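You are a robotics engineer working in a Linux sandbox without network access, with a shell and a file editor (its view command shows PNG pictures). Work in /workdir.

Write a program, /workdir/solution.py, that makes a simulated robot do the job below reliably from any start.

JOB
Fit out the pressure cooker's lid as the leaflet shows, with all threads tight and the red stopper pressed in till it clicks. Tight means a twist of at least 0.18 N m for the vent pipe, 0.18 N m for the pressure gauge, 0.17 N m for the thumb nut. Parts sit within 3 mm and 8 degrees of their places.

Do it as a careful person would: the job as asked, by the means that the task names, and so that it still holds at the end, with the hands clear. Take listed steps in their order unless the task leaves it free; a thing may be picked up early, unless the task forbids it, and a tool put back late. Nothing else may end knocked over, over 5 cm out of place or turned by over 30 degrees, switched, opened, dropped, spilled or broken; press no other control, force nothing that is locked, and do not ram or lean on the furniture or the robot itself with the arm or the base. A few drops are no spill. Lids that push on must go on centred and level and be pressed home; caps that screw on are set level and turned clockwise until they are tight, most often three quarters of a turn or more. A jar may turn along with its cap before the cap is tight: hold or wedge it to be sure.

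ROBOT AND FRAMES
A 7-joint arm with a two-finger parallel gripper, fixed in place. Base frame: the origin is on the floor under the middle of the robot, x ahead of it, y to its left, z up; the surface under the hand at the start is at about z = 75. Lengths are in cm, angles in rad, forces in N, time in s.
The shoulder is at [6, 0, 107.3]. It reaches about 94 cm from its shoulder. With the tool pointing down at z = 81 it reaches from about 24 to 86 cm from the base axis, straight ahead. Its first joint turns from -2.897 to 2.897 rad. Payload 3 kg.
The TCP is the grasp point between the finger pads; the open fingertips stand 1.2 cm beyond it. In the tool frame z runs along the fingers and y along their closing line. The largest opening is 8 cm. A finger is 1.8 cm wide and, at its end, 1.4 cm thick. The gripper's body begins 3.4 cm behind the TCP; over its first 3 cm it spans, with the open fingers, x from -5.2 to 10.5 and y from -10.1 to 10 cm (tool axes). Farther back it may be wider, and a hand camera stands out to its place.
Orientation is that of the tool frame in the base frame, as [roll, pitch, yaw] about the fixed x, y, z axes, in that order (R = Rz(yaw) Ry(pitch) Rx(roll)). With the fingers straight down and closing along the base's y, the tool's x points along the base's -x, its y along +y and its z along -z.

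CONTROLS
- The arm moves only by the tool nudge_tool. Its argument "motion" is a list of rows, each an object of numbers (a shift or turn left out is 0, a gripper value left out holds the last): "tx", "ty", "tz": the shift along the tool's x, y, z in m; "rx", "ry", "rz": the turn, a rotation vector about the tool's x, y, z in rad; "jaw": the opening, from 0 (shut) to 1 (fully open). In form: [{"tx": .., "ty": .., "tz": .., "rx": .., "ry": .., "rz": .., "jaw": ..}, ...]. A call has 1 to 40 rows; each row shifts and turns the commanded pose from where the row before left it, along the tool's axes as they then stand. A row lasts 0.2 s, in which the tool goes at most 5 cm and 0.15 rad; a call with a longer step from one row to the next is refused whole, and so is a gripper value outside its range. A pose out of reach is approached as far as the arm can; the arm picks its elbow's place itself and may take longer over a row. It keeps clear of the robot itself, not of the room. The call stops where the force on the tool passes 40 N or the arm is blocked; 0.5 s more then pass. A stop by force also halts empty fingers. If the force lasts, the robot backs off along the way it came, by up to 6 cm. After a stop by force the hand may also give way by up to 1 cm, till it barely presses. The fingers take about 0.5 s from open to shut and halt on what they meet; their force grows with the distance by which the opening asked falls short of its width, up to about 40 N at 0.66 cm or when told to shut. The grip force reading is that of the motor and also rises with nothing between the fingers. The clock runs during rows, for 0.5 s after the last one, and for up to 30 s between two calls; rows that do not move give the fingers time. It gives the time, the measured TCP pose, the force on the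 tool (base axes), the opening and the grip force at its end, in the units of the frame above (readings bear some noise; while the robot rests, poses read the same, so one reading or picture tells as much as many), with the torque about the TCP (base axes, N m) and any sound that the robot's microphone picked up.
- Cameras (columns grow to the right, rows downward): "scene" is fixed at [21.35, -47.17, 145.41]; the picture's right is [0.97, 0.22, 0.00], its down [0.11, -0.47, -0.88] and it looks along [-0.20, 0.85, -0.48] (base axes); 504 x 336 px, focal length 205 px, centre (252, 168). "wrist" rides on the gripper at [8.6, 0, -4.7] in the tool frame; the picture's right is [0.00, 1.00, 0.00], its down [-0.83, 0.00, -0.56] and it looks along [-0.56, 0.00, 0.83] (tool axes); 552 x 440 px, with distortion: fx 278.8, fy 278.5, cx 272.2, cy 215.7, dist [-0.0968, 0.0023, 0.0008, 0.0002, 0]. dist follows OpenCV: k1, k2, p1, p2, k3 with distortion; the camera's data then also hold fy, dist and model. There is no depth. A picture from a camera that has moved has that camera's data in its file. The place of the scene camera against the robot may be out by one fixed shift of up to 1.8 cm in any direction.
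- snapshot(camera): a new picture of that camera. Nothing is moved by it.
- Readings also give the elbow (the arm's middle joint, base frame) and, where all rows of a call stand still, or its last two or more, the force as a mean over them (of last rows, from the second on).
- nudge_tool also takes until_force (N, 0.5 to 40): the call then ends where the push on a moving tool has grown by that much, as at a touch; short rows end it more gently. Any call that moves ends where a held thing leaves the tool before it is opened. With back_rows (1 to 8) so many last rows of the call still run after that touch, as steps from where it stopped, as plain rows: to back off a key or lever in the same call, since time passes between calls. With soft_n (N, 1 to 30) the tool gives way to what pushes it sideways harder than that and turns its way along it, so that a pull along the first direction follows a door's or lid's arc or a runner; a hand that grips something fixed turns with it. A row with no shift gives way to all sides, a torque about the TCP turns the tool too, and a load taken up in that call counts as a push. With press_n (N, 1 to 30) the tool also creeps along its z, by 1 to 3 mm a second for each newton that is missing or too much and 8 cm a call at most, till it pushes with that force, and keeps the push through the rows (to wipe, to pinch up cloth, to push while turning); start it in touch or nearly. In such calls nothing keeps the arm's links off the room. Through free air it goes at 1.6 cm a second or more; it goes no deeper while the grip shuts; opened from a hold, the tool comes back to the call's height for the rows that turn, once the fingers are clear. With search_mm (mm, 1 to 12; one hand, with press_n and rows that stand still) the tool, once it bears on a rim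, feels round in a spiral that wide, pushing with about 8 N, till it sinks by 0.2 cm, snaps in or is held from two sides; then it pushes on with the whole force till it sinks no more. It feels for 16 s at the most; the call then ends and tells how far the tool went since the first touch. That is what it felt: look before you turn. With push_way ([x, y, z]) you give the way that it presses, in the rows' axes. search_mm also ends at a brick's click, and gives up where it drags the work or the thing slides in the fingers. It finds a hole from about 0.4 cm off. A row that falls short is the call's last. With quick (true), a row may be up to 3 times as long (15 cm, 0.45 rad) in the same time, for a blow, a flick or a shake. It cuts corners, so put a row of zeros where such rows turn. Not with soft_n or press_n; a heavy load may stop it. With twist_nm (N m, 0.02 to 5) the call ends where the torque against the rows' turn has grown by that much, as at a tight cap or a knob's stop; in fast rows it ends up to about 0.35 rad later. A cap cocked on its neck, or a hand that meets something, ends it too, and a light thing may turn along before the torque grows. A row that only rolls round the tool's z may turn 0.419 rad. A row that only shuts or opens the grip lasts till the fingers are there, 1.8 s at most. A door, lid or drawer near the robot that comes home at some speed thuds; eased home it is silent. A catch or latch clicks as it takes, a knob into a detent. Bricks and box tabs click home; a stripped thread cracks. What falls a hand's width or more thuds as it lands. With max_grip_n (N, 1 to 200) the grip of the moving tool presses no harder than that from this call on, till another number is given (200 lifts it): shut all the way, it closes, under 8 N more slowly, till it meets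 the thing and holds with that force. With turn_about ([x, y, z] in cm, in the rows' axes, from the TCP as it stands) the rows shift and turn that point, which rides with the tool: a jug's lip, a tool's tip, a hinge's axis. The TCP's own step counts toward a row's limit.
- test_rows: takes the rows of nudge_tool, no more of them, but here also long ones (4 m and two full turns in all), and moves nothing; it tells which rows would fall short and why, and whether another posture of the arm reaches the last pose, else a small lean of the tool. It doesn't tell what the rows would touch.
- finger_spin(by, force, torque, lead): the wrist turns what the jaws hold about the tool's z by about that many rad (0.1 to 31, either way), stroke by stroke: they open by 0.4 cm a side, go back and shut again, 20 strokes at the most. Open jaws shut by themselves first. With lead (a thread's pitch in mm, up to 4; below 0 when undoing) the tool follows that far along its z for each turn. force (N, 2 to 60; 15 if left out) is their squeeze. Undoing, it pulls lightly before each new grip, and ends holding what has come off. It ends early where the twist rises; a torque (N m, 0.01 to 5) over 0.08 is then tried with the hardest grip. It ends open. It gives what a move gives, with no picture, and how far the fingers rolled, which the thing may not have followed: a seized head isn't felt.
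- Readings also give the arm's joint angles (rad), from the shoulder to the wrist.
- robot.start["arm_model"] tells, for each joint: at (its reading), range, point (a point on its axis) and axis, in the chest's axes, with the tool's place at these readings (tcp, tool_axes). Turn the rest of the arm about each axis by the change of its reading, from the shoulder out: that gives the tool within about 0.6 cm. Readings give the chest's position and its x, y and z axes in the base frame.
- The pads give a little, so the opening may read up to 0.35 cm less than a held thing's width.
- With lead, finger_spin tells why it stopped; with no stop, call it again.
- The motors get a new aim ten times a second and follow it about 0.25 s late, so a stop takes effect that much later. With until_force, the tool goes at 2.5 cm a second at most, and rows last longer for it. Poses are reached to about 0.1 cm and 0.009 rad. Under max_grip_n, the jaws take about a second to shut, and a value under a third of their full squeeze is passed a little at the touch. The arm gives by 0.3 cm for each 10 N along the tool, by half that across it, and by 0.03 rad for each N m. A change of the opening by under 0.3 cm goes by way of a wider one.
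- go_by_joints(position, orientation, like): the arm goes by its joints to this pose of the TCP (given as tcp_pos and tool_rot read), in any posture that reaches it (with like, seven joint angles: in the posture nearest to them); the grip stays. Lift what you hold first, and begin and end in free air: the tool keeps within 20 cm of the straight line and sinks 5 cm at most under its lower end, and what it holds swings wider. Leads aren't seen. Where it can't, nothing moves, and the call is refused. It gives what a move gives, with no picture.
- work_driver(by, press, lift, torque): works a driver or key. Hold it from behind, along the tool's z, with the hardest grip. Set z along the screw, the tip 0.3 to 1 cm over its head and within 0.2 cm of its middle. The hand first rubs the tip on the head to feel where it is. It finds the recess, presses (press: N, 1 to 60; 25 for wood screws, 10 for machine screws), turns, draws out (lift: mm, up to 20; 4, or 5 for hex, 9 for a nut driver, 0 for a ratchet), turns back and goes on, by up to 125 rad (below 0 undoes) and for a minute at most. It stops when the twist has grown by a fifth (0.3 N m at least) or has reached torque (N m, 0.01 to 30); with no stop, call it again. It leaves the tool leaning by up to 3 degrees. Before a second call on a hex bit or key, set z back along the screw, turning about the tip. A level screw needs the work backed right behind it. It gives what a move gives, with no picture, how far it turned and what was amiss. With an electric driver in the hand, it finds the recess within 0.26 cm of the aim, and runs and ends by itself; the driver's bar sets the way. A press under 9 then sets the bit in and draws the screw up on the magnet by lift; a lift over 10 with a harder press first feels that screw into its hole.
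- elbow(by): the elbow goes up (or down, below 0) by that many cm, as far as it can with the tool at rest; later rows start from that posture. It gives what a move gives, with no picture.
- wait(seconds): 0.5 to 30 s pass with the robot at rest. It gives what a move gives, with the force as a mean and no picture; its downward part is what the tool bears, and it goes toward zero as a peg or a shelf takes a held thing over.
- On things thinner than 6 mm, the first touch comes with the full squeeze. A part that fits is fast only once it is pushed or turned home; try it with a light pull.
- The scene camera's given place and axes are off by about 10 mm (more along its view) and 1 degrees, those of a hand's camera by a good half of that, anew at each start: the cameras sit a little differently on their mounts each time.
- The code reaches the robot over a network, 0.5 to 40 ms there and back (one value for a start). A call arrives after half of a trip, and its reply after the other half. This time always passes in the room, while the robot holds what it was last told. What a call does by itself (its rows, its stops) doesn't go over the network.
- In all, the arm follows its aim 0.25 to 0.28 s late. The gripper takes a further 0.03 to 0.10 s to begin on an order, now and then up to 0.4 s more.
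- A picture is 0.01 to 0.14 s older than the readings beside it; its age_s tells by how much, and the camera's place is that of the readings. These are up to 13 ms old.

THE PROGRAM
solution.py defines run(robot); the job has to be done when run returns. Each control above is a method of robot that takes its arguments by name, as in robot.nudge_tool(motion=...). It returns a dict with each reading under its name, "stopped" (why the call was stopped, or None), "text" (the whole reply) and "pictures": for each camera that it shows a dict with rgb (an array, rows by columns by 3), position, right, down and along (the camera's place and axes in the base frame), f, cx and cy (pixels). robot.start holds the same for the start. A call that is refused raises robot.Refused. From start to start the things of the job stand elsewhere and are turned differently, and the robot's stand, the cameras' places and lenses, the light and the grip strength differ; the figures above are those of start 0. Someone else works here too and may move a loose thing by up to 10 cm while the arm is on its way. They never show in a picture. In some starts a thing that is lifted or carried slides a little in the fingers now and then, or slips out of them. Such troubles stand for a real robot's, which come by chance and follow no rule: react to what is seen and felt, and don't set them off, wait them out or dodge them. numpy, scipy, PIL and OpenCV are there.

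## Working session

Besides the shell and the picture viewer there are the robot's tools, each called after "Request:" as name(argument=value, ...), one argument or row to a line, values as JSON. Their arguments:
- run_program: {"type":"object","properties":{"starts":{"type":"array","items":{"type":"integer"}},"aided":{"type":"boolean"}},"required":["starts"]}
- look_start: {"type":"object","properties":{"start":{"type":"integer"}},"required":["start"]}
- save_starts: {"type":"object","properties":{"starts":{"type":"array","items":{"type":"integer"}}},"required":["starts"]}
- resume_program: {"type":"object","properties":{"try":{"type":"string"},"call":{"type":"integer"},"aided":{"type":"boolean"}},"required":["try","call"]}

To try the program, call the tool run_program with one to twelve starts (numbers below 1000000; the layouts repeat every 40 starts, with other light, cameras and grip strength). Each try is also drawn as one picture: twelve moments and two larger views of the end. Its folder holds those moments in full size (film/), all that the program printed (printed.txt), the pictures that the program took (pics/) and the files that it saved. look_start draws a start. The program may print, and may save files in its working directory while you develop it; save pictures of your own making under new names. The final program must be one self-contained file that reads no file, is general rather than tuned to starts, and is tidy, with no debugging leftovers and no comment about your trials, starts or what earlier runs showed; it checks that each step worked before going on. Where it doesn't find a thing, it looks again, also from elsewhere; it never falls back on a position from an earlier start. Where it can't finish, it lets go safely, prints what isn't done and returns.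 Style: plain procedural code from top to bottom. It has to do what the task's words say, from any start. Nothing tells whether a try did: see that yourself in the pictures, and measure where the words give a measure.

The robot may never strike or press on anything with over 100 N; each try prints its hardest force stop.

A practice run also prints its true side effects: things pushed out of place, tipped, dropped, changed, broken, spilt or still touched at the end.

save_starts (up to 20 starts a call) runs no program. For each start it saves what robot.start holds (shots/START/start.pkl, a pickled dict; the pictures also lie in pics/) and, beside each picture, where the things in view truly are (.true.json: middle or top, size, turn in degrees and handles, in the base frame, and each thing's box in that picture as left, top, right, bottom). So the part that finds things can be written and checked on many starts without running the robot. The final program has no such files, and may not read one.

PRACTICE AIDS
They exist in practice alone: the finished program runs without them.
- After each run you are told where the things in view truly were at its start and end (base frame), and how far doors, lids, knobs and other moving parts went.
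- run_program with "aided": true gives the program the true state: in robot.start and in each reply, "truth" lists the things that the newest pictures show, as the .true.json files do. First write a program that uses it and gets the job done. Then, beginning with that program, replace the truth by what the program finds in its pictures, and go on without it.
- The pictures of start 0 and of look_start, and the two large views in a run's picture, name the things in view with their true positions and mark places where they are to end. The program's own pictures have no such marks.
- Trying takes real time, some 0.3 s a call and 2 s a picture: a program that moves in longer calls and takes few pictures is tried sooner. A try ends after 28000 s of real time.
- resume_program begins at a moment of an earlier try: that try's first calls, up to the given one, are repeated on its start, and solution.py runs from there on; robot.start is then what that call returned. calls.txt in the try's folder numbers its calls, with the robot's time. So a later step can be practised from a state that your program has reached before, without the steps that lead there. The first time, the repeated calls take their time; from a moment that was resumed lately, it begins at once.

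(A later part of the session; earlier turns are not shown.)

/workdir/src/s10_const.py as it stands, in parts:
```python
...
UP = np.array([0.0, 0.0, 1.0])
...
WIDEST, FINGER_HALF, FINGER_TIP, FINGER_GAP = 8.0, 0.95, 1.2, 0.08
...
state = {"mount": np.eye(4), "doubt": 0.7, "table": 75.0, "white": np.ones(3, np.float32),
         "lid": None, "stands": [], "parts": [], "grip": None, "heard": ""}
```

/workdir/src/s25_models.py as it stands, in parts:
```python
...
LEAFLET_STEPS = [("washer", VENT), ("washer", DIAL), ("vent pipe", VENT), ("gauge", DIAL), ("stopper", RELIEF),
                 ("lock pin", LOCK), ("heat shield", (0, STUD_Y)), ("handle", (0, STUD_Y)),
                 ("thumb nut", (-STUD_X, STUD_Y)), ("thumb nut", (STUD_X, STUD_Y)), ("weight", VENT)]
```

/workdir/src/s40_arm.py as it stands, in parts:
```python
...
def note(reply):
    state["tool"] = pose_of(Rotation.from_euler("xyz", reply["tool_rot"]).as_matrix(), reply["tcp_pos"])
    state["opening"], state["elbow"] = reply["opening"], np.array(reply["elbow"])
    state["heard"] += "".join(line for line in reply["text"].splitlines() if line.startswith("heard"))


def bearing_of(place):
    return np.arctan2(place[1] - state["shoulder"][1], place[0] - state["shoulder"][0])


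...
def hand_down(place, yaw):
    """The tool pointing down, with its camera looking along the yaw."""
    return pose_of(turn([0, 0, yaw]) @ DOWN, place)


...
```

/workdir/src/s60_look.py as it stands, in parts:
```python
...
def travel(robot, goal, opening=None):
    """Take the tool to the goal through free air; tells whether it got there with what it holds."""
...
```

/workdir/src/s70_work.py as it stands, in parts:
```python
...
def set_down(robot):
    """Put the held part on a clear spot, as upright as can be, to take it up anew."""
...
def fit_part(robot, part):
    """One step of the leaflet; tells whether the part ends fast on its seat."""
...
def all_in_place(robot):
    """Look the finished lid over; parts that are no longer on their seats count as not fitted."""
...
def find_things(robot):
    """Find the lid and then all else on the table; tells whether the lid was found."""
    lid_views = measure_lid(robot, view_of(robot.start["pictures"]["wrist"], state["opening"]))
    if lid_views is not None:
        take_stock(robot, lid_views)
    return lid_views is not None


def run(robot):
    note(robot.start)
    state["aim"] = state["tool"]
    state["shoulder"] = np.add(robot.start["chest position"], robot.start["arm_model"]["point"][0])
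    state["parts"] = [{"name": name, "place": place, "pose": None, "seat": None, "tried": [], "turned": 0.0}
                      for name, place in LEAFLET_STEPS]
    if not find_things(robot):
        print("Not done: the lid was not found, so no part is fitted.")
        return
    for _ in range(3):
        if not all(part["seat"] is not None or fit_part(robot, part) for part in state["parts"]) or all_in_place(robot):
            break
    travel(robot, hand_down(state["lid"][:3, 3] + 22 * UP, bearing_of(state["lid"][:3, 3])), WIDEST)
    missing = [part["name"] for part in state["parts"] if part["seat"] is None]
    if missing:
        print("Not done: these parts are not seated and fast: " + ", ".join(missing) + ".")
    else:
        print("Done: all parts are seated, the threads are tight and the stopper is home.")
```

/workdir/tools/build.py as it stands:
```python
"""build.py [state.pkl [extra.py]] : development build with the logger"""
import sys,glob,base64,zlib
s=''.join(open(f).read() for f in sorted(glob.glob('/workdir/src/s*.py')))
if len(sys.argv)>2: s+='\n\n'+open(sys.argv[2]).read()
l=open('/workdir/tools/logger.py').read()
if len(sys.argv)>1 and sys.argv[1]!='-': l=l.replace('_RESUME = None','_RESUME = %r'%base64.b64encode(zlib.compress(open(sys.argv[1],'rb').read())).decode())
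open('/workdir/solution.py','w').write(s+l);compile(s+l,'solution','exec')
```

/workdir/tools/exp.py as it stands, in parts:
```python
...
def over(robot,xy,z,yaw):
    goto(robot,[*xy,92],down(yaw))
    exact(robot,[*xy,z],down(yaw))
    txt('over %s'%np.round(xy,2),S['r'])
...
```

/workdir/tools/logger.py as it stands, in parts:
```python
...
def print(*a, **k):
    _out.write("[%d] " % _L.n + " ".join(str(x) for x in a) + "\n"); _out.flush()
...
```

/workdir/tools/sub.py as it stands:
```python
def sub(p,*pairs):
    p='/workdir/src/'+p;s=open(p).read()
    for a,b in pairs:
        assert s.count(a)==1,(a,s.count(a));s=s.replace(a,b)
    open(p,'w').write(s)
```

```bash
cd /workdir && cat src/s20_shapes.py src/s25_models.py src/s30_see.py
```

```text
# ---------------------------------------------------------------- poses and shapes

def pose_of(axes, place):
    pose = np.eye(4)
    pose[:3, :3], pose[:3, 3] = axes, place
    return pose


def turn(vector):
    return cv2.Rodrigues(np.asarray(vector, float))[0]


def turn_between(a, b):
    """The smallest turn that takes the unit vector a to b."""
    axis = np.cross(a, b)
    if np.linalg.norm(axis) < 1e-9:
        return np.eye(3) if a @ b > 0 else turn(np.pi * unit(np.cross(a, [0.6, 0.8, 0.01])))
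    return turn(unit(axis) * np.arctan2(np.linalg.norm(axis), a @ b))


def unit(vector):
    return vector / (np.linalg.norm(vector, axis=-1, keepdims=True) + 1e-12)


def wrap(angle):
    return (angle + np.pi) % (2 * np.pi) - np.pi


def upright(place, yaw=0.0):
    return pose_of(turn([0, 0, yaw]), place)


def raised(pose, height):
    return pose_of(pose[:3, :3], pose[:3, 3] + height * UP)


def yaw_of(pose):
    return np.arctan2(pose[1, 0], pose[0, 0])


def tilt_of(pose):
    return np.arccos(np.clip(pose[2, 2], -1, 1))


def outof(pose, points):
    return np.asarray(points, float) @ pose[:3, :3].T + pose[:3, 3]


def into(pose, points):
    return (np.asarray(points, float) - pose[:3, 3]) @ pose[:3, :3]


def body(profile, at=(0, 0), half=(0, 0), solid=True, gap=0.17):
    """A profile of (radius, height) points swept round a rectangle of the given half sides."""
    profile, at, half = np.array(profile, float), np.array(at, float), np.array(half, float)
    steps = np.diff(profile, axis=0)
    normals = unit(np.column_stack([steps[:, 1], -steps[:, 0]]))
    rims = []
    for i in range(1, len(profile) - 1):
        radius, height = profile[i]
        count = 4 * int(np.clip(round(radius * np.pi / 2 / gap), 3, 50))
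        angles = (np.arange(count) + 0.5) * 2 * np.pi / count
        out = np.column_stack([np.cos(angles), np.sin(angles)])
        base = np.sign(out) * half
        for k in np.flatnonzero(half):
            count = int(half[k] / gap) + 1
            along = np.outer(np.linspace(-1, 1, count + 2)[1:-1], half * np.eye(2)[k])
            for side in (np.eye(2)[1 - k], -np.eye(2)[1 - k]):
                out = np.vstack([out, np.tile(side, (count, 1))])
                base = np.vstack([base, along + side * half])
        before, after = normals[i - 1], normals[i]
        convex = before[0] * after[1] - before[1] * after[0] > 0
        fixed = [height, *before, *after, convex, before @ after < 0.95 and
                 min(np.linalg.norm(steps[i - 1:i + 1], axis=1)) > 0.25]
        rims.append(np.column_stack([at + base + radius * out, out, np.tile(fixed, (len(out), 1))]))
    walls = [(*(profile[i] + steps[i] * t), *normals[i], *steps[i]) for i in range(len(steps))
             if steps[i, 1] > 0.25
             for t in np.linspace(0, 1, int(steps[i, 1] / gap) + 3)[1:-1]]
    rising = np.flatnonzero(steps[:, 1] > 0)
    outer = np.vstack([profile[[i, i + 1]] for i in rising]) if solid else None
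    return {"at": at, "half": half, "rims": np.vstack(rims), "outer": outer, "profile": profile,
            "walls": np.array(walls).reshape(-1, 6)}


def hole(radius, height, at=(0, 0)):
    return body([(radius + 1, height), (radius, height), (radius, height - 1)], at, solid=False, gap=0.12)


def moved(shape, shift):
    """The shape shifted within its own frame."""
    x, y, z = shift
    return [{"at": part["at"] + [x, y], "half": part["half"], "profile": part["profile"] + [0, z],
             "outer": None if part["outer"] is None else part["outer"] + [0, z],
             "rims": part["rims"] + np.pad([x, y, 0, 0, z], (0, 6)), "walls": part["walls"] + [0, z, 0, 0, 0, 0]}
            for part in shape]


def inside(shape, points, grow=0.0):
    """Which of the points (in the shape's own frame) lie within it."""
    hit = np.zeros(points.shape[:-1], bool)
    for part in shape:
        if part["outer"] is None:
            continue
        radii, heights = part["outer"].T
        near = (points[..., 2] > heights[0] - grow) & (points[..., 2] < heights[-1] + grow)
        some = points[near]
        off = np.maximum(np.abs(some[:, :2] - part["at"]) - part["half"], 0)
        hit[near] |= np.hypot(*off.T) < np.interp(some[:, 2], heights, radii) + grow
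    return hit


def ring_of(part, radius, height, count):
    angles = (np.arange(count) + 0.5) * 2 * np.pi / count
    out = np.column_stack([np.cos(angles), np.sin(angles)])
    return np.column_stack([part["at"] + np.sign(out) * part["half"] + radius * out, np.full(count, height)])


def pieces_of(shape):
    """The corners of the convex pieces that make up a shape."""
    for part in shape:
        if "pieces" not in part:
            pairs = [] if part["outer"] is None else part["outer"].reshape(-1, 2, 2)
            part["pieces"] = [np.vstack([ring_of(part, *end, 20) for end in pair]) for pair in pairs]
    return [piece for part in shape for piece in part["pieces"]]


def ball_of(shape):
    """The middle and radius of a ball round a shape."""
    corners = np.vstack(pieces_of(shape))
    middle = (corners.min(axis=0) + corners.max(axis=0)) / 2
    return middle, np.linalg.norm(corners - middle, axis=1).max()


def edges_of(shape, eye):
    """All edge points of a shape with their directions, and which of them show from the eye."""
    points, ways, shown = [], [], []
    for part in shape:
        rims, walls = part["rims"], part["walls"]
        point, out = rims[:, [0, 1, 4]], rims[:, 2:4]
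        sight = eye - point
        level = np.sum(sight[:, :2] * out, axis=1)
        first = rims[:, 5] * level + rims[:, 6] * sight[:, 2] > 0
        second = rims[:, 7] * level + rims[:, 8] * sight[:, 2] > 0
        points.append(point)
        ways.append(np.column_stack([-out[:, 1], out[:, 0], np.zeros(len(out))]))
        shown.append((first != second) & (rims[:, 9] > 0) | first & second & (rims[:, 10] > 0))
        radius, height, across, up, widen, rise = walls.T
        for side in (1, -1):
            corner = np.tile(part["at"], (len(walls), 1))
            for _ in range(2):
                sight = eye[:2] - corner
                cosine = (radius - up * (eye[2] - height) / across) / (np.hypot(*sight.T) + 1e-9)
                angle = np.arctan2(sight[:, 1], sight[:, 0]) + side * np.arccos(np.clip(cosine, -1, 1))
                out = np.column_stack([np.cos(angle), np.sin(angle)])
                corner = part["at"] + np.sign(out) * part["half"]
            points.append(np.column_stack([corner + radius[:, None] * out, height]))
            ways.append(unit(np.column_stack([widen[:, None] * out, rise])))
            shown.append(np.abs(cosine) < 0.97)
    points, ways, shown = np.vstack(points), np.vstack(ways), np.concatenate(shown)
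    rays = points[shown, None] + unit(eye - points[shown])[:, None] * RAY_STEPS[:, None]
    shown[shown] = ~inside(shape, rays, -0.015).any(axis=1)
    return points, ways, shown


# ---------------------------------------------------------------- the things of the job

def peg(radius, low, high, at=(0, 0), gap=0.17):
    return body([(radius + 1, low), (radius, low), (radius, high), (0, high)], at, gap=gap)


def socket(radius, bore, low, high, at):
    return body([(radius + 1, low), (radius, low), (radius, high), (bore, high), (bore, low)], at)


def block(half_x, half_y, low, high, at=(0, 0), gap=0.5):
    return body([(0, low), (0.02, low), (0.02, high), (0, high)], at, (half_x - 0.02, half_y - 0.02), gap=gap)


def mushroom(stem, head, neck, height, bevel, gap):
    return body([(0, 0), (stem - 0.1, 0), (stem, 0.1), (stem, neck), (head, neck), (head, height - bevel),
                 (head - bevel, height), (0, height)], gap=gap)


def strip(radius, height):
    return [body([(0, 0), (radius, 0), (radius, height), (0, height)], half=(STUD_X, 0), gap=0.3),
            hole(0.35, height, (-STUD_X, 0)), hole(0.35, height, (STUD_X, 0))]


# The lid's frame lies in the middle of its flat top, with y toward the two threaded bosses.
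VENT, DIAL, RELIEF, LOCK = (-6.2, 5.8), (6.2, 5.8), (-5.0, -7.2), (5.0, -7.2)
STUD_X, STUD_Y = 6.2, -1.0
LID_RADIUS, LID_FLAT, LID_SLOPE, LID_HEIGHT = 16.4, 12.2, 2.2, 3.8
LID_DISH = [body([(0, -LID_HEIGHT), (LID_RADIUS, -LID_HEIGHT), (LID_RADIUS, -LID_SLOPE), (LID_FLAT, 0), (0, 0)], gap=0.6)]
LID_FITTINGS = ([body([(2.5, 0), (1.3, 0), (1.3, 0.38), (0.49, 0.38), (0.49, 1.88), (0, 1.88)], at) for at in (VENT, DIAL)]
                + [peg(0.29, 0, 3.0, (x, STUD_Y)) for x in (-STUD_X, STUD_X)]
                + [socket(1.2, 0.72, 0, 1.12, RELIEF), socket(0.95, 0.52, 0, 2.02, LOCK)])

# Each part's frame lies in the middle of its foot, with z up along its axis.
SHAPES = {
    "washer": [body([(0.58, 0), (0.6, 0), (1.3, 0), (1.3, 0.6), (0.58, 0.6), (0.58, 0)])],
    "vent pipe": [body([(0.52, 1), (0.52, 0), (1.32, 0), (1.32, 1.55), (0.4, 1.55), (0.4, 3.68), (0.28, 3.8), (0, 3.8)], gap=0.14)],
    "gauge": [mushroom(1.1, 2.39, 1.93, 3.4, 0.21, 0.22)],
    "stopper": [mushroom(0.59, 1.04, 1.1, 2.2, 0.1, 0.13)],
    "lock pin": [mushroom(0.39, 0.79, 2.1, 3.3, 0.08, 0.12)],
    "heat shield": strip(1.58, 0.8),
    "handle": strip(1.28, 0.9) + [block(0.47, 0.8, 0.9, 3.5, (x, 0), 0.3) for x in (-2.7, 2.7)]
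    + [body([(0, 3.5), (0.2, 3.5), (0.34, 3.64), (0.34, 4.79), (0.2, 4.93), (0, 4.93)], half=(2.91, 0.72), gap=0.3)],
    "thumb nut": [body([(0.32, 1), (0.32, 0), (1.15, 0), (1.15, 1.4), (0.32, 1.4), (0.32, 0.4)], gap=0.14)],
    "weight": [body([(0, 0), (1.6, 0), (1.6, 2.81), (1.41, 3.0), (0, 3.0)]),
               body([(1.9, 1.6), (1.6, 1.85), (1.62, 2.8)], solid=False)],
}

# A thumb nut takes its thread only with the countersunk face down: the radii of its hole there and on top.
NUT_COUNTERSINK, NUT_BORE = 0.41, 0.31

PAINTED = {"weight": [peg(1.6, 1.85, 3.0)], "lock pin": [peg(0.79, 2.1, 3.3)]}

# A board's frame lies on the table under its middle, with y toward its rail; the leaflet's at its foot.
BOARD = [block(10, 15, 0, 0.8), block(10, 0.4, 0.8, 3.0, (0, 14.6))]
VALVE_PEGS = [peg(0.45, 0.8, 1.6, (4.5, -3.5)), socket(1.1, 0.65, 0.8, 1.6, (4.5, 4.5)), socket(0.9, 0.45, 0.8, 2.2, (0, 10))]
SHAPES.update({
    "lid": LID_DISH + LID_FITTINGS,
    "valve board": BOARD + VALVE_PEGS + [peg(radius, 0.8, top, (x, -11)) for x in (-4.5, 4.5)
                                         for radius, top in ((0.9, 1.7), (0.3, 2.2))],
    "handle board": BOARD + [peg(0.25, 0.8, 1.6, (x, -10.5)) for x in (-4, 4)] + [block(7, 1.2, 0.8, 1.8, (0, -3))],
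    "leaflet": [block(21.5, 2.5, 0, 9, (0, 2)), block(21.5, 2.3, 0, 18, (0, 6.7)), block(21.5, 5.5, 0, 27, (0, 14.4))],
})

# Hue (degrees) with its tolerance, and the least and most saturation.
PAINTS = {"red": (3, 5, 0.5, 2), "orange": (19, 2.5, 0.62, 2), "brass": (40, 4, 0.62, 2), "yellow": (46, 3, 0.55, 2),
          "green": (128, 10, 0.28, 2), "blue": (220, 10, 0.4, 2), "wood": (30, 5, 0.3, 2), "paper": (40, 20, 0.05, 0.25)}
PAINT_WEIGHT = 0.6

# For each part, the easiest to find first:
#   paint, size, tries: its colour, the size of that spot, and how many such spots to try
#   round, flips: whether its outline is the same when turned about its axis, and when upside down
#   grips: height, half height, width and turn of the places where it can be held
#   seat, mouth: the heights of its foot over the lid when seated and when it first meets what guides it
#   fall: how far it may be left to slide home by itself
#   thread, twist: how far it runs down a thread, and the twist that makes it tight
PARTS = {
    "heat shield": dict(paint="green", size=3.0, tries=3, round=False, flips=True, grips=[(0.4, 0.4, 3.16, 0)],
                        seat=0.0, mouth=3.0, fall=0.6, thread=0.0, twist=None),
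    "handle": dict(paint="black", size=2.5, tries=3, round=False, flips=False,
                   grips=[(4.2, 0.58, 2.16, 0), (4.2, 0.58, 6.5, np.pi / 2)],
                   seat=0.8, mouth=3.0, fall=0.6, thread=0.0, twist=None),
    "weight": dict(paint="blue", size=0.7, tries=3, round=True, flips=False, grips=[(1.9, 0.9, 3.2, 0)],
                   seat=3.0, mouth=4.78, fall=0.6, thread=0.0, twist=None),
    "stopper": dict(paint="red", size=0.6, tries=3, round=True, flips=False, grips=[(1.62, 0.5, 2.08, 0)],
                    seat=0.08, mouth=1.12, fall=0.5, thread=0.0, twist=None),
    "washer": dict(paint="orange", size=0.6, tries=4, round=True, flips=True, grips=[(0.3, 0.3, 2.6, 0)],
                   seat=0.38, mouth=1.88, fall=0.7, thread=0.0, twist=None),
    "gauge": dict(paint="dial", size=1.4, tries=6, round=True, flips=False, grips=[(2.56, 0.62, 4.78, 0)],
                  seat=0.98, mouth=1.88, fall=0.0, thread=0.48, twist=0.18),
    "lock pin": dict(paint="yellow", size=0.5, tries=3, round=True, flips=False, grips=[(2.66, 0.56, 1.58, 0)],
                     seat=0.03, mouth=2.02, fall=0.8, thread=0.0, twist=None),
    "thumb nut": dict(paint="brass", size=0.6, tries=10, round=True, flips=True, grips=[(0.7, 0.7, 2.3, 0)],
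                      seat=1.7, mouth=3.0, fall=0.0, thread=0.6, twist=0.17),
    "vent pipe": dict(paint="steel", size=0.7, tries=10, round=True, flips=False, grips=[(0.78, 0.77, 2.62, 0)],
                      seat=0.98, mouth=1.88, fall=0.0, thread=0.48, twist=0.18),
}
LEAFLET_STEPS = [("washer", VENT), ("washer", DIAL), ("vent pipe", VENT), ("gauge", DIAL), ("stopper", RELIEF),
                 ("lock pin", LOCK), ("heat shield", (0, STUD_Y)), ("handle", (0, STUD_Y)),
                 ("thumb nut", (-STUD_X, STUD_Y)), ("thumb nut", (STUD_X, STUD_Y)), ("weight", VENT)]


# ---------------------------------------------------------------- pictures

def view_of(picture, opening):
    """A wrist picture with the camera's nominal pose and the tool's pose that goes with it."""
    left, _, right = np.linalg.svd(np.column_stack([picture[k] for k in ("right", "down", "along")]))
    nominal = pose_of(left @ right, picture["position"])
    return {"image": cv2.GaussianBlur(picture["rgb"].astype(np.float32), (0, 0), 0.6),
            "nominal": nominal, "tool": nominal @ np.linalg.inv(CAMERA_ON_TOOL), "opening": opening,
            "focal": np.array([picture["f"], picture.get("fy", picture["f"])]),
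            "centre": np.array([picture["cx"], picture["cy"]]),
            "lens": np.array(picture.get("dist", np.zeros(5)), float)}


def camera_of(view):
    return view["nominal"] @ state["mount"]


def to_pixels(view, local):
    """Pixels of points in the camera's frame; points out of sight land far outside the picture."""
    depth = np.maximum(local[..., 2], 1e-3)
    x, y = local[..., 0] / depth, local[..., 1] / depth
    r2 = np.minimum(x * x + y * y, 3.0)
    k1, k2, p1, p2, k3 = view["lens"]
    gain = 1 + r2 * (k1 + r2 * (k2 + r2 * k3))
    bent = np.stack([x * gain + 2 * p1 * x * y + p2 * (r2 + 2 * x * x),
                     y * gain + 2 * p2 * x * y + p1 * (r2 + 2 * y * y)], axis=-1)
    return np.clip(bent * view["focal"] + view["centre"], -5000, 5000)


def project(view, points):
    return to_pixels(view, into(camera_of(view), points))


def rays_of(view, pixels):
    matrix = np.array([[view["focal"][0], 0, view["centre"][0]], [0, view["focal"][1], view["centre"][1]], [0, 0, 1]])
    flat = cv2.undistortPoints(np.asarray(pixels, float).reshape(-1, 1, 2), matrix, view["lens"])[:, 0]
    return unit(np.column_stack([flat, np.ones(len(flat))])) @ camera_of(view)[:3, :3].T


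def sample(image, pixels):
    """The picture's values at an array of pixels of any shape."""
    flat = pixels.reshape(-1, 2).astype(np.float32)
    padded = np.zeros((len(flat) // 1024 + 1, 1024, 2), np.float32)
    padded.reshape(-1, 2)[:len(flat)] = flat
    values = cv2.remap(image, padded, None, cv2.INTER_LINEAR, borderMode=cv2.BORDER_REPLICATE)
    return values.reshape(-1, *image.shape[2:])[:len(flat)].reshape(pixels.shape[:-1] + image.shape[2:])


def finger_boxes(opening):
    boxes = []
    for near, far, low, high in FINGER_BOXES:
        for side in (1, -1):
            y = sorted([side * (opening / 2 + near), side * (opening / 2 + far)])
            boxes.append([[-FINGER_HALF, y[0], low], [FINGER_HALF, y[1], high]])
    return np.array(boxes)


def in_sight(view, points):
    """Which points lie in the picture with no finger, hand or held thing before them."""
    height, width = view["image"].shape[:2]
    pixels = project(view, points)
    clear = np.all((pixels > 3) & (pixels < [width - 4, height - 4]), axis=1)
    eye = into(view["tool"], camera_of(view)[:3, 3])
    ways = into(view["tool"], points) - eye + 1e-9
    boxes = np.concatenate([finger_boxes(view["opening"]), [PALM_BOX], view.get("held", np.zeros((0, 2, 3)))])
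    boxes = boxes + np.array([[-1], [1]]) * state["doubt"]
    crossings = (boxes[None] - eye) / ways[:, None, None]
    enter, leave = crossings.min(axis=2).max(axis=2), crossings.max(axis=2).min(axis=2)
    return clear & ~np.any((enter < leave) & (enter < 1) & (leave > 0), axis=1)


def outline(shape, pose, view, blockers=()):
    """The edge points that a view should show: places, pixels and normals in the picture."""
    eye = camera_of(view)[:3, 3]
    points, ways, shown = edges_of(shape, into(pose, eye))
    points, ways = outof(pose, points[shown]), ways[shown] @ pose[:3, :3].T
    keep = in_sight(view, points)
    for other, other_pose in blockers:
        rays = points[:, None] + unit(eye - points)[:, None] * RAY_STEPS[:, None]
        keep &= ~inside(other, into(other_pose, rays), 0.05).any(axis=1)
    points, ways = points[keep], ways[keep]
    pixels = project(view, points)
    along = unit(project(view, points + 0.02 * ways) - pixels)
    return points, pixels, np.column_stack([along[:, 1], -along[:, 0]])


def find_edges(view, pixels, normals, reach):
    """For each point the offset (pixels) of the likeliest edge along its normal, and that edge's weight."""
    offsets = np.arange(-reach - 1.5, reach + 1.6, 0.5)
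    along = np.column_stack([-normals[:, 1], normals[:, 0]])
    grid = (pixels[:, None, None] + offsets[:, None, None] * normals[:, None, None]
            + np.array([-1.0, 0, 1])[:, None] * along[:, None, None])
    values = sample(view["image"], grid)
    across = np.linalg.norm((values[:, 3:] - values[:, :-3]).mean(axis=2), axis=-1) / 1.5
    lengthwise = np.linalg.norm(values[:, 1:-2, 2] + values[:, 2:-1, 2] - values[:, 1:-2, 0] - values[:, 2:-1, 0], axis=-1) / 4
    places = offsets[1:-2] + 0.25
    left, middle, right = across[:, :-2], across[:, 1:-1], across[:, 2:]
    weight = middle ** 2 / (middle ** 2 + 2 * lengthwise[:, 1:-1] ** 2 + EDGE_FLOOR ** 2)
    merit = (middle >= left) * (middle > right) * weight * np.sqrt(middle) * np.exp(-(places[1:-1] / reach) ** 2)
    best = np.arange(len(pixels)), merit.argmax(axis=1)
    shift = 0.25 * (left[best] - right[best]) / np.minimum(left[best] - 2 * middle[best] + right[best], -1e-6)
    return places[1:-1][best[1]] + np.clip(shift, -0.25, 0.25), weight[best] * (merit[best] > 0)


def shifted(pose, step):
    return pose_of(turn(step[3:]) @ pose[:3, :3], pose[:3, 3] + step[:3])


def edge_equations(shape, pose, view, reach, blockers):
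    """Edge offsets, their weights, and their slopes against the thing's pose and the camera's mount."""
    points, pixels, normals = outline(shape, pose, view, blockers)
    if len(points) < 4:
        return np.zeros(0), np.zeros(0), np.zeros((0, 12))
    offset, weight = find_edges(view, pixels, normals, reach)
    camera = camera_of(view)
    local = into(camera, points)
    slope = np.column_stack([np.sum((to_pixels(view, local + 1e-3 * axis) - pixels) * normals, axis=1) * 1e3
                             for axis in np.eye(3)])
    world = slope @ camera[:3, :3].T
    return offset, weight, np.hstack([world, np.cross(points - pose[:3, 3], world), -slope, -np.cross(local, slope)])


def fit(shape, pose, views, spread, reaches=(5, 4, 3, 2, 2), blockers=(), mount=False, axes=np.eye(3)):
    """Move a shape till its edges lie on those of the views; gives the pose and the share of edges met.

    spread holds how far it may shift along and turn about the given axes. With mount, the camera's
    seat on the hand is fitted too."""
    count = 12 if mount else 6
    frame = np.kron(np.eye(2), axes)
    prior = np.zeros((12, 12))
    prior[:6, :6] = frame @ np.diag(np.square(spread) ** -1.0) @ frame.T
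    prior[6:, 6:] = np.diag(np.square(MOUNT_SPREAD) ** -1.0)
    prior, moved, support = prior[:count, :count], np.zeros(count), 0.0
    for reach in reaches:
        found = [edge_equations(shape, pose, view, reach, blockers) for view in views]
        offset, weight, slopes = (np.concatenate(column) for column in zip(*found))
        if len(offset) < 8:
            return pose, 0.0
        slopes, step = slopes[:, :count], np.zeros(count)
        for scale in (0.6, 0.4, 0.25, 0.25):
            trust = weight / (1 + ((offset - slopes @ step) / (scale * reach)) ** 2) ** 2
            step = np.linalg.solve(slopes.T @ (slopes * trust[:, None]) + prior,
                                   slopes.T @ (trust * offset) - prior @ moved)
        support = np.mean(weight * np.exp(-((offset - slopes @ step) / 1.2) ** 2))
        pose, moved = shifted(pose, step[:6]), moved + step
        if mount:
            state["mount"] = state["mount"] @ pose_of(turn(step[9:]), step[6:9])
    return pose, support
```

```bash
cd /workdir && cat src/s32_match.py src/s34_search.py src/s36_world.py
```

```text
def grain_of(image):
    """How clearly, and which way, an edge runs at each pixel (with the angle doubled)."""
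    image = np.sqrt(image + 6) * 20
    dx, dy = (cv2.Sobel(image, cv2.CV_32F, *order, scale=1 / 8) for order in ((1, 0), (0, 1)))
    xx, yy, xy = (dx * dx).mean(axis=2), (dy * dy).mean(axis=2), (dx * dy).mean(axis=2)
    return np.dstack([xx - yy, 2 * xy]) / (xx + yy + EDGE_FLOOR ** 2)[..., None]


def in_picture(view, pixels):
    """Which pixels lie in the picture and show something other than the fingers."""
    if "free" not in view:
        free = np.ones(view["image"].shape[:2], np.uint8)
        for box in np.concatenate([finger_boxes(view["opening"]), view.get("held", np.zeros((0, 2, 3)))]):
            corners = np.array(np.meshgrid(*(box + np.array([[-1], [1]]) * state["doubt"]).T)).reshape(3, -1).T
            cv2.fillConvexPoly(free, cv2.convexHull(project(view, outof(view["tool"], corners)).astype(np.int32)), 0)
        free[:3], free[-3:], free[:, :3], free[:, -3:] = 0, 0, 0, 0
        view["free"] = free.astype(np.float32)
    return sample(view["free"], pixels)


def edge_match(points, ways, view):
    """For each set of edge points (last axis but one): their summed agreement with the view, and how many show."""
    pixels = project(view, points)
    along = unit(project(view, points + 0.02 * ways) - pixels)
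    if "grain" not in view:
        view["grain"] = cv2.GaussianBlur(grain_of(view["image"]), (0, 0), 1.8)
    grain, shown = sample(view["grain"], pixels), in_picture(view, pixels)
    agreement = grain[..., 0] * (along[..., 1] ** 2 - along[..., 0] ** 2) - 2 * grain[..., 1] * along[..., 0] * along[..., 1]
    return (agreement * shown).sum(axis=-1), shown.sum(axis=-1)


def grid_about(place, reach, step):
    ticks = np.arange(-reach, reach + step / 2, step)
    return np.asarray(place, float) + np.array([(x, y, 0) for x in ticks for y in ticks])


def sweep(points, ways, shifts, views):
    """How well the edge points agree with the views after each of the shifts."""
    scores = []
    for some in np.array_split(shifts, len(shifts) * len(points) // 200000 + 1):
        total, count = np.sum([edge_match(points + some[:, None], ways, view) for view in views], axis=0)
        scores.append(total / (count + 0.2 * len(points)))
    return np.concatenate(scores)


def ground_point(view, pixel, height):
    eye, ray = camera_of(view)[:3, 3], rays_of(view, pixel)
    return eye + ray * ((height - eye[2]) / np.minimum(ray[:, 2:], -0.05))


def spot_lid(view, near=None):
    """The lid's place in one view from its two round edges, and the share of them that is met."""
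    angles = np.arange(48) * 2 * np.pi / 48
    out = np.column_stack([np.cos(angles), np.sin(angles), 0 * angles])
    points = np.vstack([out * LID_FLAT, out * LID_RADIUS - [0, 0, LID_SLOPE]])
    ways = np.tile(np.cross(UP, out), (2, 1))
    if near is None:
        shifts = grid_about(ground_point(view, view["centre"], state["table"] + LID_HEIGHT)[0], 45, 0.6)
    else:
        shifts = np.vstack([grid_about(near + rise * UP, 4.5, 0.3) for rise in np.arange(-3, 3.1, 0.5)])
    scores = sweep(points, ways, shifts, [view])
    return fit(LID_DISH, upright(shifts[scores.argmax()]), [view], [2, 2, 2, 1e-3, 1e-3, 1e-3], (6, 4, 3, 2))


def turn_lid(place, views, fittings):
    """The lid's pose at this place, turned so that its fittings agree best with the views."""
    yaws = np.arange(0, 2 * np.pi, 0.02)
    scores = np.zeros(len(yaws))
    for first in range(0, len(yaws), 21):
        some = np.array([turn([0, 0, yaw]) for yaw in yaws[first:first + 21]])
        for view in views:
            points, ways, shown = edges_of(fittings, into(upright(place, yaws[first + 10]), camera_of(view)[:3, 3]))
            points, ways = (edges[shown][::3] @ some.transpose(0, 2, 1) for edges in (points, ways))
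            scores[first:first + 21] += edge_match(points + place, ways, view)[0]
    return upright(place, yaws[scores.argmax()])


def calibrate(lid, views):
    """Fit the lid and the camera's seat on the hand to views from all round; gives the lid's pose and the fit's worth."""
    state["mount"] = np.eye(4)
    slopes, places = [np.hstack([np.zeros((6, 3)), np.diag(0.15 / np.array(MOUNT_SPREAD))])], [np.zeros(6)]
    for view in views:
        seen, support = spot_lid(view, lid[:3, 3])
        axes, local = view["nominal"][:3, :3], into(view["nominal"], seen[:3, 3])
        slopes.append(support ** 2 * np.hstack([np.eye(3), -axes, -axes @ np.cross(np.eye(3), local).T]))
        places.append(support ** 2 * seen[:3, 3])
    first = np.linalg.lstsq(np.vstack(slopes), np.concatenate(places), rcond=None)[0]
    state["mount"], level = pose_of(turn(first[6:]), first[3:6]), [3, 3, 3, 1e-3, 1e-3]
    lid, _ = fit(LID_DISH, upright(first[:3]), views, level + [1e-3], (8, 6, 4, 3), mount=True)
    lid = turn_lid(lid[:3, 3], views, LID_FITTINGS)
    lid, _ = fit(LID_DISH + LID_FITTINGS, lid, views, level + [0.1], (4, 3, 3, 2, 2, 2), mount=True)
    return fit(LID_FITTINGS, lid, views, level + [0.1], (2,))


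def level_grid(centre, reach, cell):
    """The points of a level square about the centre; x grows with the columns and y with the rows."""
    ticks = np.arange(-round(reach / cell), round(reach / cell) + 1) * cell
    return np.dstack([*np.meshgrid(ticks, ticks), np.zeros((len(ticks), len(ticks)))]) + centre


def laid_out(view, grid):
    """A view laid onto a level grid, in true colours, and where it shows the room."""
    pixels = project(view, grid)
    return sample(view["image"], pixels) / state["white"], in_picture(view, pixels)


def paint_of(image, paint, cell):
    """How much each cell of a laid-out view looks like the paint, from 0 to 1."""
    hue, colour, light = cv2.split(cv2.cvtColor(image, cv2.COLOR_RGB2HSV))
    if paint in PAINTS:
        middle, width, least, most = PAINTS[paint]
        return (np.clip(2 - np.abs((hue - middle + 180) % 360 - 180) / width, 0, 1)
                * np.clip(np.minimum(colour / least, most / (colour + 1e-3)) * 4 - 3, 0, 1))
    light = np.log(light + 8)
    if paint in ("black", "dial"):
        window = np.ones((int(6 / cell) | 1,) * 2)
        contrast = cv2.morphologyEx(light, cv2.MORPH_BLACKHAT, window)
        if paint == "dial":
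            contrast = np.maximum(contrast, cv2.morphologyEx(light, cv2.MORPH_TOPHAT, window))
        return np.clip(contrast * 2 - 0.4, 0, 1) * np.clip(2 - colour / 0.25, 0, 1)
    dx, dy = (cv2.Sobel(light, cv2.CV_32F, *order, scale=0.125 / cell) for order in ((1, 0), (0, 1)))
    size = dx * dx + dy * dy + 0.06
    xx, yy, xy = (cv2.GaussianBlur(term / size, (0, 0), 0.9 / cell) for term in (dx * dx, dy * dy, dx * dy))
    return xx + yy - np.hypot(xx - yy, 2 * xy)


def seen_at_height(layer, view, centre, cell, rise, scaled=True):
    """A layer laid out at the centre's height, as it would lie so much higher."""
    eye = camera_of(view)[:3, 3] - centre
    gain, middle = eye[2] / (eye[2] - rise), (len(layer) - 1) / 2
    shift = (1 - gain) * (eye[:2] / cell + scaled * middle)
    matrix = np.column_stack([np.eye(2) * (gain if scaled else 1), shift])
    return cv2.warpAffine(layer, matrix, layer.shape[1::-1], flags=cv2.INTER_LINEAR | cv2.WARP_INVERSE_MAP)


def spots_of(paint, size, views, centre, reach, rises, cell=0.2):
    """Places where the views agree on a spot of the paint and size, the clearest first."""
    grid = level_grid(centre, reach, cell)
    total = np.zeros((len(rises), *grid.shape[:2], 2), np.float32)
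    for view in views:
        image, free = laid_out(view, grid)
        layer = paint_of(image, paint, cell)
        layer = cv2.GaussianBlur(layer, (0, 0), size / cell) - 0.7 * cv2.GaussianBlur(layer, (0, 0), 3 * size / cell)
        ways = unit(camera_of(view)[:3, 3] - grid)
        trust = (cv2.erode(free, np.ones((9, 9))) * ways[..., 2] ** 2).astype(np.float32)
        layer = np.dstack([np.sqrt(np.maximum(layer, 0)) * trust, trust])
        total += [seen_at_height(layer, view, centre, cell, rise) for rise in rises]
    votes = total[..., 0] / (total[..., 1] + 0.5)
    best = votes.max(axis=0)
    rows, columns = np.nonzero((best == cv2.dilate(best, np.ones((11, 11)))) & (best > 0.08))
    places = grid[rows, columns] + np.outer(np.array(rises)[votes.argmax(axis=0)[rows, columns]], UP)
    order = np.argsort(-best[rows, columns])
    return places[order], best[rows, columns][order]


def stencil(name, pose, view, centre, half, cell):
    """What a part should look like in a laid-out view: the run of its edges, and its paint."""
    shape, eye = SHAPES[name], camera_of(view)[:3, 3]

    def cells(points):
        points = outof(pose, points)
        flat = eye + (points - eye) * ((centre[2] - eye[2]) / (points[:, 2:] - eye[2]))
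        return (flat - centre)[:, :2] / cell + half

    points, ways, shown = edges_of(shape, into(pose, eye))
    at = cells(points[shown])
    along = unit(cells(points[shown] + 0.02 * ways[shown]) - at)
    layers = np.zeros((2 * half + 1, 2 * half + 1, 3), np.float32)
    columns, rows = np.clip(np.rint(at), 0, 2 * half).astype(int).T
    layers[rows, columns, :2] = np.column_stack([along[:, 1] ** 2 - along[:, 0] ** 2, -2 * along[:, 0] * along[:, 1]])
    count = np.count_nonzero(layers[..., 0])
    if PARTS[name]["paint"] in PAINTS:
        painted = np.zeros(layers.shape[:2], np.float32)
        for corners in pieces_of(PAINTED.get(name, shape)):
            cv2.fillConvexPoly(painted, cv2.convexHull(np.rint(cells(corners)).astype(np.int32)), 1.0)
        contrast = painted - cv2.GaussianBlur(painted, (0, 0), 0.3 / cell)
        layers[..., 2] = contrast * PAINT_WEIGHT * count / (np.sum(contrast * painted) + 1e-6)
    return layers, count


def search(name, centre, reach, turns, views):
    """The part's best place about the centre for each of the turns: poses and scores, the best first."""
    middle, radius = ball_of(SHAPES[name])
    cell = 0.1 if radius < 4 else 0.16
    half, rises = int(radius * 1.35 / cell) + 5, np.arange(-1.2, 1.3, 0.2)
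    span = round(reach / cell) + 10
    grid, fields = level_grid(centre, (span + half) * cell, cell), []
    for view in views:
        image, free = laid_out(view, grid)
        field = np.dstack([cv2.GaussianBlur(grain_of(image), (0, 0), 0.9), paint_of(image, PARTS[name]["paint"], cell)])
        fields.append(field * free[..., None])
    poses, scores = [], []
    for axes in turns:
        pose, total, counts = pose_of(axes, centre - axes @ middle), 0, 0
        for view, field in zip(views, fields):
            layers, count = stencil(name, pose, view, centre, half, cell)
            match = cv2.matchTemplate(field, layers, cv2.TM_CCORR)
            total += np.array([seen_at_height(match, view, centre, cell, rise, False) for rise in rises])[:, 10:-10, 10:-10]
            counts += count
        level, row, column = np.unravel_index(total.argmax(), total.shape)
        pose[:3, 3] += [(column - span + 10) * cell, (row - span + 10) * cell, rises[level]]
        poses.append(pose)
        scores.append(total.max() / counts)
    order = np.argsort(scores)[::-1]
    return np.array(poses)[order], np.array(scores)[order]


def turns_of(name):
    """Ways in which a part may stand or lie."""
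    if not PARTS[name]["round"]:
        return [turn([0, 0, yaw]) @ turn([roll, 0, 0]) for roll in np.radians([0, 90, 180, 270])[:2 if PARTS[name]["flips"] else 4]
                for yaw in np.radians(np.arange(0, 180, 5))]
    tilts = np.radians([0, 22, 45, 67, 90, 113, 135, 158, 180])[:5 if PARTS[name]["flips"] else 9]
    return [turn(tilt * heading(yaw)) for tilt in tilts
            for yaw in np.linspace(0, 2 * np.pi, int(17 * np.sin(tilt)) + 1, endpoint=False)]


def middle_of(name, pose):
    return outof(pose, ball_of(SHAPES[name])[0])


def afloat(name, pose):
    """How far a part in this pose would hang over, or sink into, whatever it should rest on."""
    skin = outof(pose, skin_of(name)[::5])
    gaps = skin[:, 2] - ground_at(state["floor"], skin)
    return max(gaps.min(), -np.percentile(gaps, 4), 0)


def recognise(name, centre, reach, views, tries=5):
    """The pose in which a part near the centre fits the views best, and the worth of that fit (0 to 1)."""
    poses, scores = search(name, centre, reach, turns_of(name), views)
    scores = scores - [0.3 * max(afloat(name, pose) - 0.4, 0) - 0.05 * (pose[2, 2] > 0.99) for pose in poses]
    poses, found = poses[np.argsort(-scores)], []
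    while len(poses) and len(found) < tries:
        pose = poses[0]
        poses = poses[poses[:, :3, 2] @ pose[:3, 2] < 0.9]
        for angle in (0.17, 0.08):
            turns = [pose[:3, :3] @ turn(angle * heading(yaw)) for yaw in np.arange(6) * np.pi / 3]
            pose = search(name, middle_of(name, pose), 0.3, [pose[:3, :3]] + turns, views)[0][0]
        pose, support = fit(SHAPES[name], pose, views, [1, 1, 1, 0.4, 0.4, 0.4], (4, 3, 3, 2, 2))
        score = search(name, middle_of(name, pose), 0, [pose[:3, :3]], views)[1][0]
        best = 1 + PAINT_WEIGHT if PARTS[name]["paint"] in PAINTS else 1
        found.append((pose, (support + score) / (1 + best) - 0.4 * max(afloat(name, pose) - 0.2, 0)))
    return max(found, key=lambda item: item[1])


# ---------------------------------------------------------------- what stands on the table

@functools.cache
def skin_of(name):
    """Points all over the outside of a shape."""
    points = []
    for part in SHAPES[name]:
        if part["outer"] is None:
            continue
        rim = part["profile"][1:] if part["profile"][0, 0] > part["profile"][1, 0] else part["profile"]
        reach = part["half"] + rim[:, 0].max()
        xs, ys = (np.linspace(-side, side, int(2 * side / SKIN_GAP) + 2) for side in reach)
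        flat = np.stack(np.meshgrid(xs, ys), axis=-1).reshape(-1, 2)
        radii = np.hypot(*np.maximum(np.abs(flat) - part["half"], 0).T)
        for (inner, low), (outer, high) in zip(rim[:-1], rim[1:]):
            if abs(outer - inner) > 0.01:
                share = (radii - inner) / (outer - inner)
                keep = (share >= 0) & (share <= 1)
                points.append(np.column_stack([flat[keep] + part["at"], low + share[keep] * (high - low)]))
            if abs(high - low) > 0.01:
                points += [ring_of(part, inner + t * (outer - inner), low + t * (high - low), int(max(inner, outer) * 7 / SKIN_GAP) + 4)
                           for t in np.linspace(0, 1, int(abs(high - low) / SKIN_GAP) + 2)]
    return np.vstack(points)


def cells_of(points):
    cells = np.rint((points[..., :2] - state["shoulder"][:2]) / MAP_CELL).astype(int) + MAP_HALF
    return np.clip(cells[..., 1], 0, 2 * MAP_HALF), np.clip(cells[..., 0], 0, 2 * MAP_HALF)


def ground_at(heights, points):
    return heights[cells_of(points)]


def heights_of(things, under=None):
    """A map of the height of the table with these things on it."""
    heights = np.full((2 * MAP_HALF + 1,) * 2, state["table"], np.float32)
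    for thing in things:
        skin = outof(thing["pose"], skin_of(thing["name"]))
        np.maximum.at(heights, cells_of(skin), skin[:, 2].astype(np.float32))
    return heights if under is None else np.maximum(heights, under)


def widened(heights, margin):
    size = 2 * round(margin / MAP_CELL) + 1
    return cv2.dilate(heights, cv2.getStructuringElement(cv2.MORPH_ELLIPSE, (size, size)))


def map_floor():
    """Map all that parts can rest on: the table, the boards, and the lid with what is fitted to it."""
    for part in state["parts"]:
        if part["seat"] is not None:
            part["pose"] = state["lid"] @ part["seat"]
    fitted = [part for part in state["parts"] if part["seat"] is not None]
    state["floor"] = heights_of([{"name": "lid", "pose": state["lid"]}] + state["stands"] + fitted)


def others(part):
    return [other for other in state["parts"] if other is not part and other["pose"] is not None]


def spot_slab(layer, grid, half, yaws):
    """The pose of the rectangle that best covers a patch of the layer, and how well it does."""
    cell = grid[0, 1, 0] - grid[0, 0, 0]
    local, found = level_grid(np.zeros(3), max(half) + 8, cell), []
    for yaw in yaws:
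        within = np.all(np.abs(local @ turn([0, 0, yaw]))[..., :2] < half, axis=-1).astype(np.float32)
        contrast = within - cv2.GaussianBlur(within, (0, 0), 2.5 / cell)
        _, score, _, (column, row) = cv2.minMaxLoc(cv2.filter2D(layer, -1, contrast / np.sum(contrast * within)))
        found.append((upright(grid[row, column], yaw), score))
    return max(found, key=lambda item: item[1])


def find_stands(views):
    """The two boards and the leaflet, as far as the views show them."""
    lid, level = state["lid"][:3, 3], [1, 1, 1e-3, 1e-3, 1e-3, 0.1]
    grid = level_grid([*lid[:2], state["table"] + 0.4], 64, 0.4)
    laid = [laid_out(view, grid) for view in views]
    wood, paper = (sum(paint_of(image, paint, 0.4) * free for image, free in laid) / (sum(free for _, free in laid) + 0.3)
                   for paint in ("wood", "paper"))
    boards, stands = [], []
    for _ in range(2):
        pose, score = spot_slab(wood, grid, (10, 15.5), np.arange(0, np.pi, 0.05))
        pose[2, 3] = state["table"]
        wood[np.all(np.abs(into(pose, grid))[..., :2] < (12, 18), axis=-1)] = 0
        if score > 0.4:
            fits = [fit(BOARD, pose @ upright(np.zeros(3), flip), views, level, (8, 6, 4, 3, 2)) for flip in (0, np.pi)]
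            boards.append(max(fits, key=lambda item: item[1])[0])
    boards.sort(key=lambda pose: -fit(VALVE_PEGS, pose, views, [0.01] * 6, (2,))[1])
    stands += [{"name": name, "pose": pose} for name, pose in zip(("valve board", "handle board"), boards)]
    behind = (grid - lid) @ heading(bearing_of(lid)) > 5
    pose, score = spot_slab(paper * behind, grid, (21, 4), bearing_of(lid) - np.pi / 2 + np.arange(-0.9, 0.9, 0.05))
    if score > 0.15:
        stands.append({"name": "leaflet", "pose": pose @ upright([0, -4, -0.4])})
    return stands


def best_views(views, place, count):
    """The views that show a place largest."""
    shown = [view for view in views if in_picture(view, project(view, place + CROSS)).min() > 0.9]
    return sorted(shown, key=lambda view: np.linalg.norm(camera_of(view)[:3, 3] - place)
                  / unit(camera_of(view)[:3, 3] - place)[2])[:count]


def taken(part, pose):
    """Whether another part is known to be where this one would be."""
    points = middle_of(part["name"], pose) + 0.3 * CROSS
    return any(inside(SHAPES[other["name"]], into(other["pose"], points), 0.1).any()
               for other in others(part) if other["place"] != part["place"] or other["seat"] is None)


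def find_part(part, views, centre, reach, mistakes=()):
    """The likeliest pose of a part within reach of the centre, and its worth."""
    name, facts = part["name"], PARTS[part["name"]]
    centre = np.array([*centre[:2], state["table"] + 1.6])
    places, _ = spots_of(facts["paint"], facts["size"], views, centre, reach, np.arange(-1, 5.5, 0.7))
    ground = ground_at(state["floor"], places)
    free = (np.abs(places[:, 2] - ground - 1.5) < 3.5) & (ground < state["table"] + 8)
    free &= np.abs(np.hypot(*(places - state["shoulder"])[:, :2].T) - 58) < 36
    for other in others(part):
        free &= ~inside(SHAPES[other["name"]], into(other["pose"], places), 0.7)
    for mistake in mistakes:
        free &= np.hypot(*(places - mistake)[:, :2].T) > 2
    places[:, 2] = ground + min(0.6 * ball_of(SHAPES[name])[1], 1.6)
    best = None, 0.0
    for place in places[free][:facts["tries"]]:
        shown = best_views(views, place, 4)
        if len(shown) > 1:
            pose, worth = recognise(name, place, 2.2 if facts["round"] else 4, shown)
            if worth > best[1] and not taken(part, pose):
                best = pose, worth
        if best[1] > SURE:
            break
    return best


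def fittings(without=None):
    """All that stands on the lid's top, as one shape."""
    return LID_FITTINGS + [piece for part in others(without) if part["seat"] is not None
                           for piece in moved(SHAPES[part["name"]], part["seat"][:3, 3])]


def follow_lid(views, blockers=()):
    """Bring the lid's pose up to date after a small shift; tells whether the views show it there."""
    shape, lid, shifts = fittings(), state["lid"], grid_about(np.zeros(3), 1.2, 0.1)
    scores = 0
    for view in views:
        points, ways, shown = edges_of(shape, into(lid, camera_of(view)[:3, 3]))
        scores = scores + sweep(outof(lid, points[shown][::2]), ways[shown][::2] @ lid[:3, :3].T, shifts, [view])
    starts = lid, pose_of(lid[:3, :3], lid[:3, 3] + shifts[scores.argmax()])
    spread = [0.5, 0.5, 1e-3, 1e-4, 1e-4, 0.05]
    lid, support = max((fit(LID_DISH + shape, start, views, spread, (6, 4, 3, 2, 2), blockers) for start in starts),
                       key=lambda item: item[1])
    debug("lid", support, into(state["lid"], lid[:3, 3]), np.degrees(yaw_of(lid) - yaw_of(state["lid"])))  # DEV
    if support > LID_SEEN:
        state["lid"] = lid
        map_floor()
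    return support > LID_SEEN
```

```bash
cd /workdir && cat > /tmp/e.py <<'EOF'
exec(open('tools/sub.py').read())
sub('s70_work.py',
('''def run(robot):
    note(robot.start)
    state["aim"] = state["tool"]
    state["shoulder"] = np.add(robot.start["chest position"], robot.start["arm_model"]["point"][0])
    state["parts"] = [{"name": name, "place": place, "pose": None, "seat": None, "tried": [], "turned": 0.0}
                      for name, place in LEAFLET_STEPS]
    if not find_things(robot):
        print("Not done: the lid was not found, so no part is fitted.")
        return
    for _ in range(3):
        if not all(part["seat"] is not None or fit_part(robot, part) for part in state["parts"]) or all_in_place(robot):
            break
    travel(robot, hand_down(state["lid"][:3, 3] + 22 * UP, bearing_of(state["lid"][:3, 3])), WIDEST)
''','''def follow_leaflet(robot):
    """Take the leaflet's steps in their order, up to the first that fails, and look the result over."""
    for _ in range(3):
        if not all(part["seat"] is not None or fit_part(robot, part) for part in state["parts"]) or all_in_place(robot):
            break


def clear_hand(robot):
    """Put down whatever is still held, and take the hand away from the lid."""
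    if state["grip"]:
        set_down(robot)
    travel(robot, hand_down(state["lid"][:3, 3] + 22 * UP, bearing_of(state["lid"][:3, 3])), WIDEST)


def run(robot):
    note(robot.start)
    state["aim"] = state["tool"]
    state["shoulder"] = np.add(robot.start["chest position"], robot.start["arm_model"]["point"][0])
    state["parts"] = [{"name": name, "place": place, "pose": None, "seat": None, "tried": [], "turned": 0.0}
                      for name, place in LEAFLET_STEPS]
    if not find_things(robot):
        print("Not done: the lid was not found, so no part is fitted.")
        return
    for stage in (follow_leaflet, clear_hand):
        try:
            stage(robot)
        except robot.Refused as refusal:
            print("The robot refused a call:", refusal)
            state["aim"] = state["tool"]
'''))
EOF
python /tmp/e.py && python tools/build.py && tail -5 src/s70_work.py && cat tools/brief.py
```

```text
    missing = [part["name"] for part in state["parts"] if part["seat"] is None]
    if missing:
        print("Not done: these parts are not seated and fast: " + ", ".join(missing) + ".")
    else:
        print("Done: all parts are seated, the threads are tight and the stopper is home.")
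"""brief.py RUN... : only the unusual lines of the notes"""
import sys,re,glob
for run in sys.argv[1:]:
  for d in sorted(glob.glob(f'/workdir/runs/{run}')):
    print('#####',d.split('/')[-1]);last=None;out=[];cur=''
    for l in open(d+'/notes.txt'):
        l=l.rstrip();m=re.match(r'\[(\d+)\] (.*)',l)
        if not m: out.append(l);continue
        n,t=m.groups();w=t.split();f=[float(x) for x in re.findall(r'-?\d+\.?\d*(?:e-?\d+)?',t)];show=True
        if t.startswith('====='):
            cur=t.split(' t ')[0][6:];show=False;shown=False;head=f'[{n}] == {cur}';slid=0;continue
        elif w[0]=='found': show=f[0]<.5
        elif w[0]=='calibrated': show=f[0]<.55
        elif w[0]=='close': show=f[0]<.55 or f[-1]>3.5
        elif w[0]=='grasp': show='(True, True' not in t and '(True, False' not in t
        elif w[0]=='still': show=f[0]<.5
        elif w[0]=='gripped': show=abs(f[0]+.1-f[1])>.22 or max(map(abs,f[2:]))>.22
        elif w[0]=='held': show=f[1]<.5 or f[1]>f[0]+.08 and (max(map(abs,f[2:5]))>.22 or abs(f[6])>5)
        elif w[0]=='lid': show=f[0]<.5 or max(map(abs,f[1:3]))>.3
        elif w[0]=='lined': show=f[-1]>.3
        elif w[0]=='slid': slid+=1;show=slid>3
        elif w[0]=='felt': show=max(map(abs,f[:2]))>.25
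        elif w[0]=='set': t='set down tilt %s'%f[3:5];show=True
        elif w[0]=='strokes': show=f[1]<1.3 or 1.6<f[1]<2.8
        elif w[0]=='stroke': show=max(map(abs,f[4:7]))>8
        elif w[0]=='twists': t=f'twists n={len(f)-1} max {max(f[:-1]):.2f} borne {f[-1]:.2f}';show=f[-1]<.22 or max(f)>.5
        elif w[0]=='inspect': show=f[0]<.55 or max(map(abs,f[1:4]))>.15 or f[4]>4.5
        elif w[0]=='HEARD': show=not(cur=='stopper' and 'snap' in t)
        elif w[0]=='nut': show=f[0]<f[1]+.4
        elif w[0]=='put': show=max(map(abs,f))>.3
        if show:
            if cur and not shown: out.append(head);shown=True
            out.append(f'   [{n}] '+re.sub(r'\s+',' ',t).replace('array','').replace('np.float64','')[:170])
    print('\n'.join(out))
```

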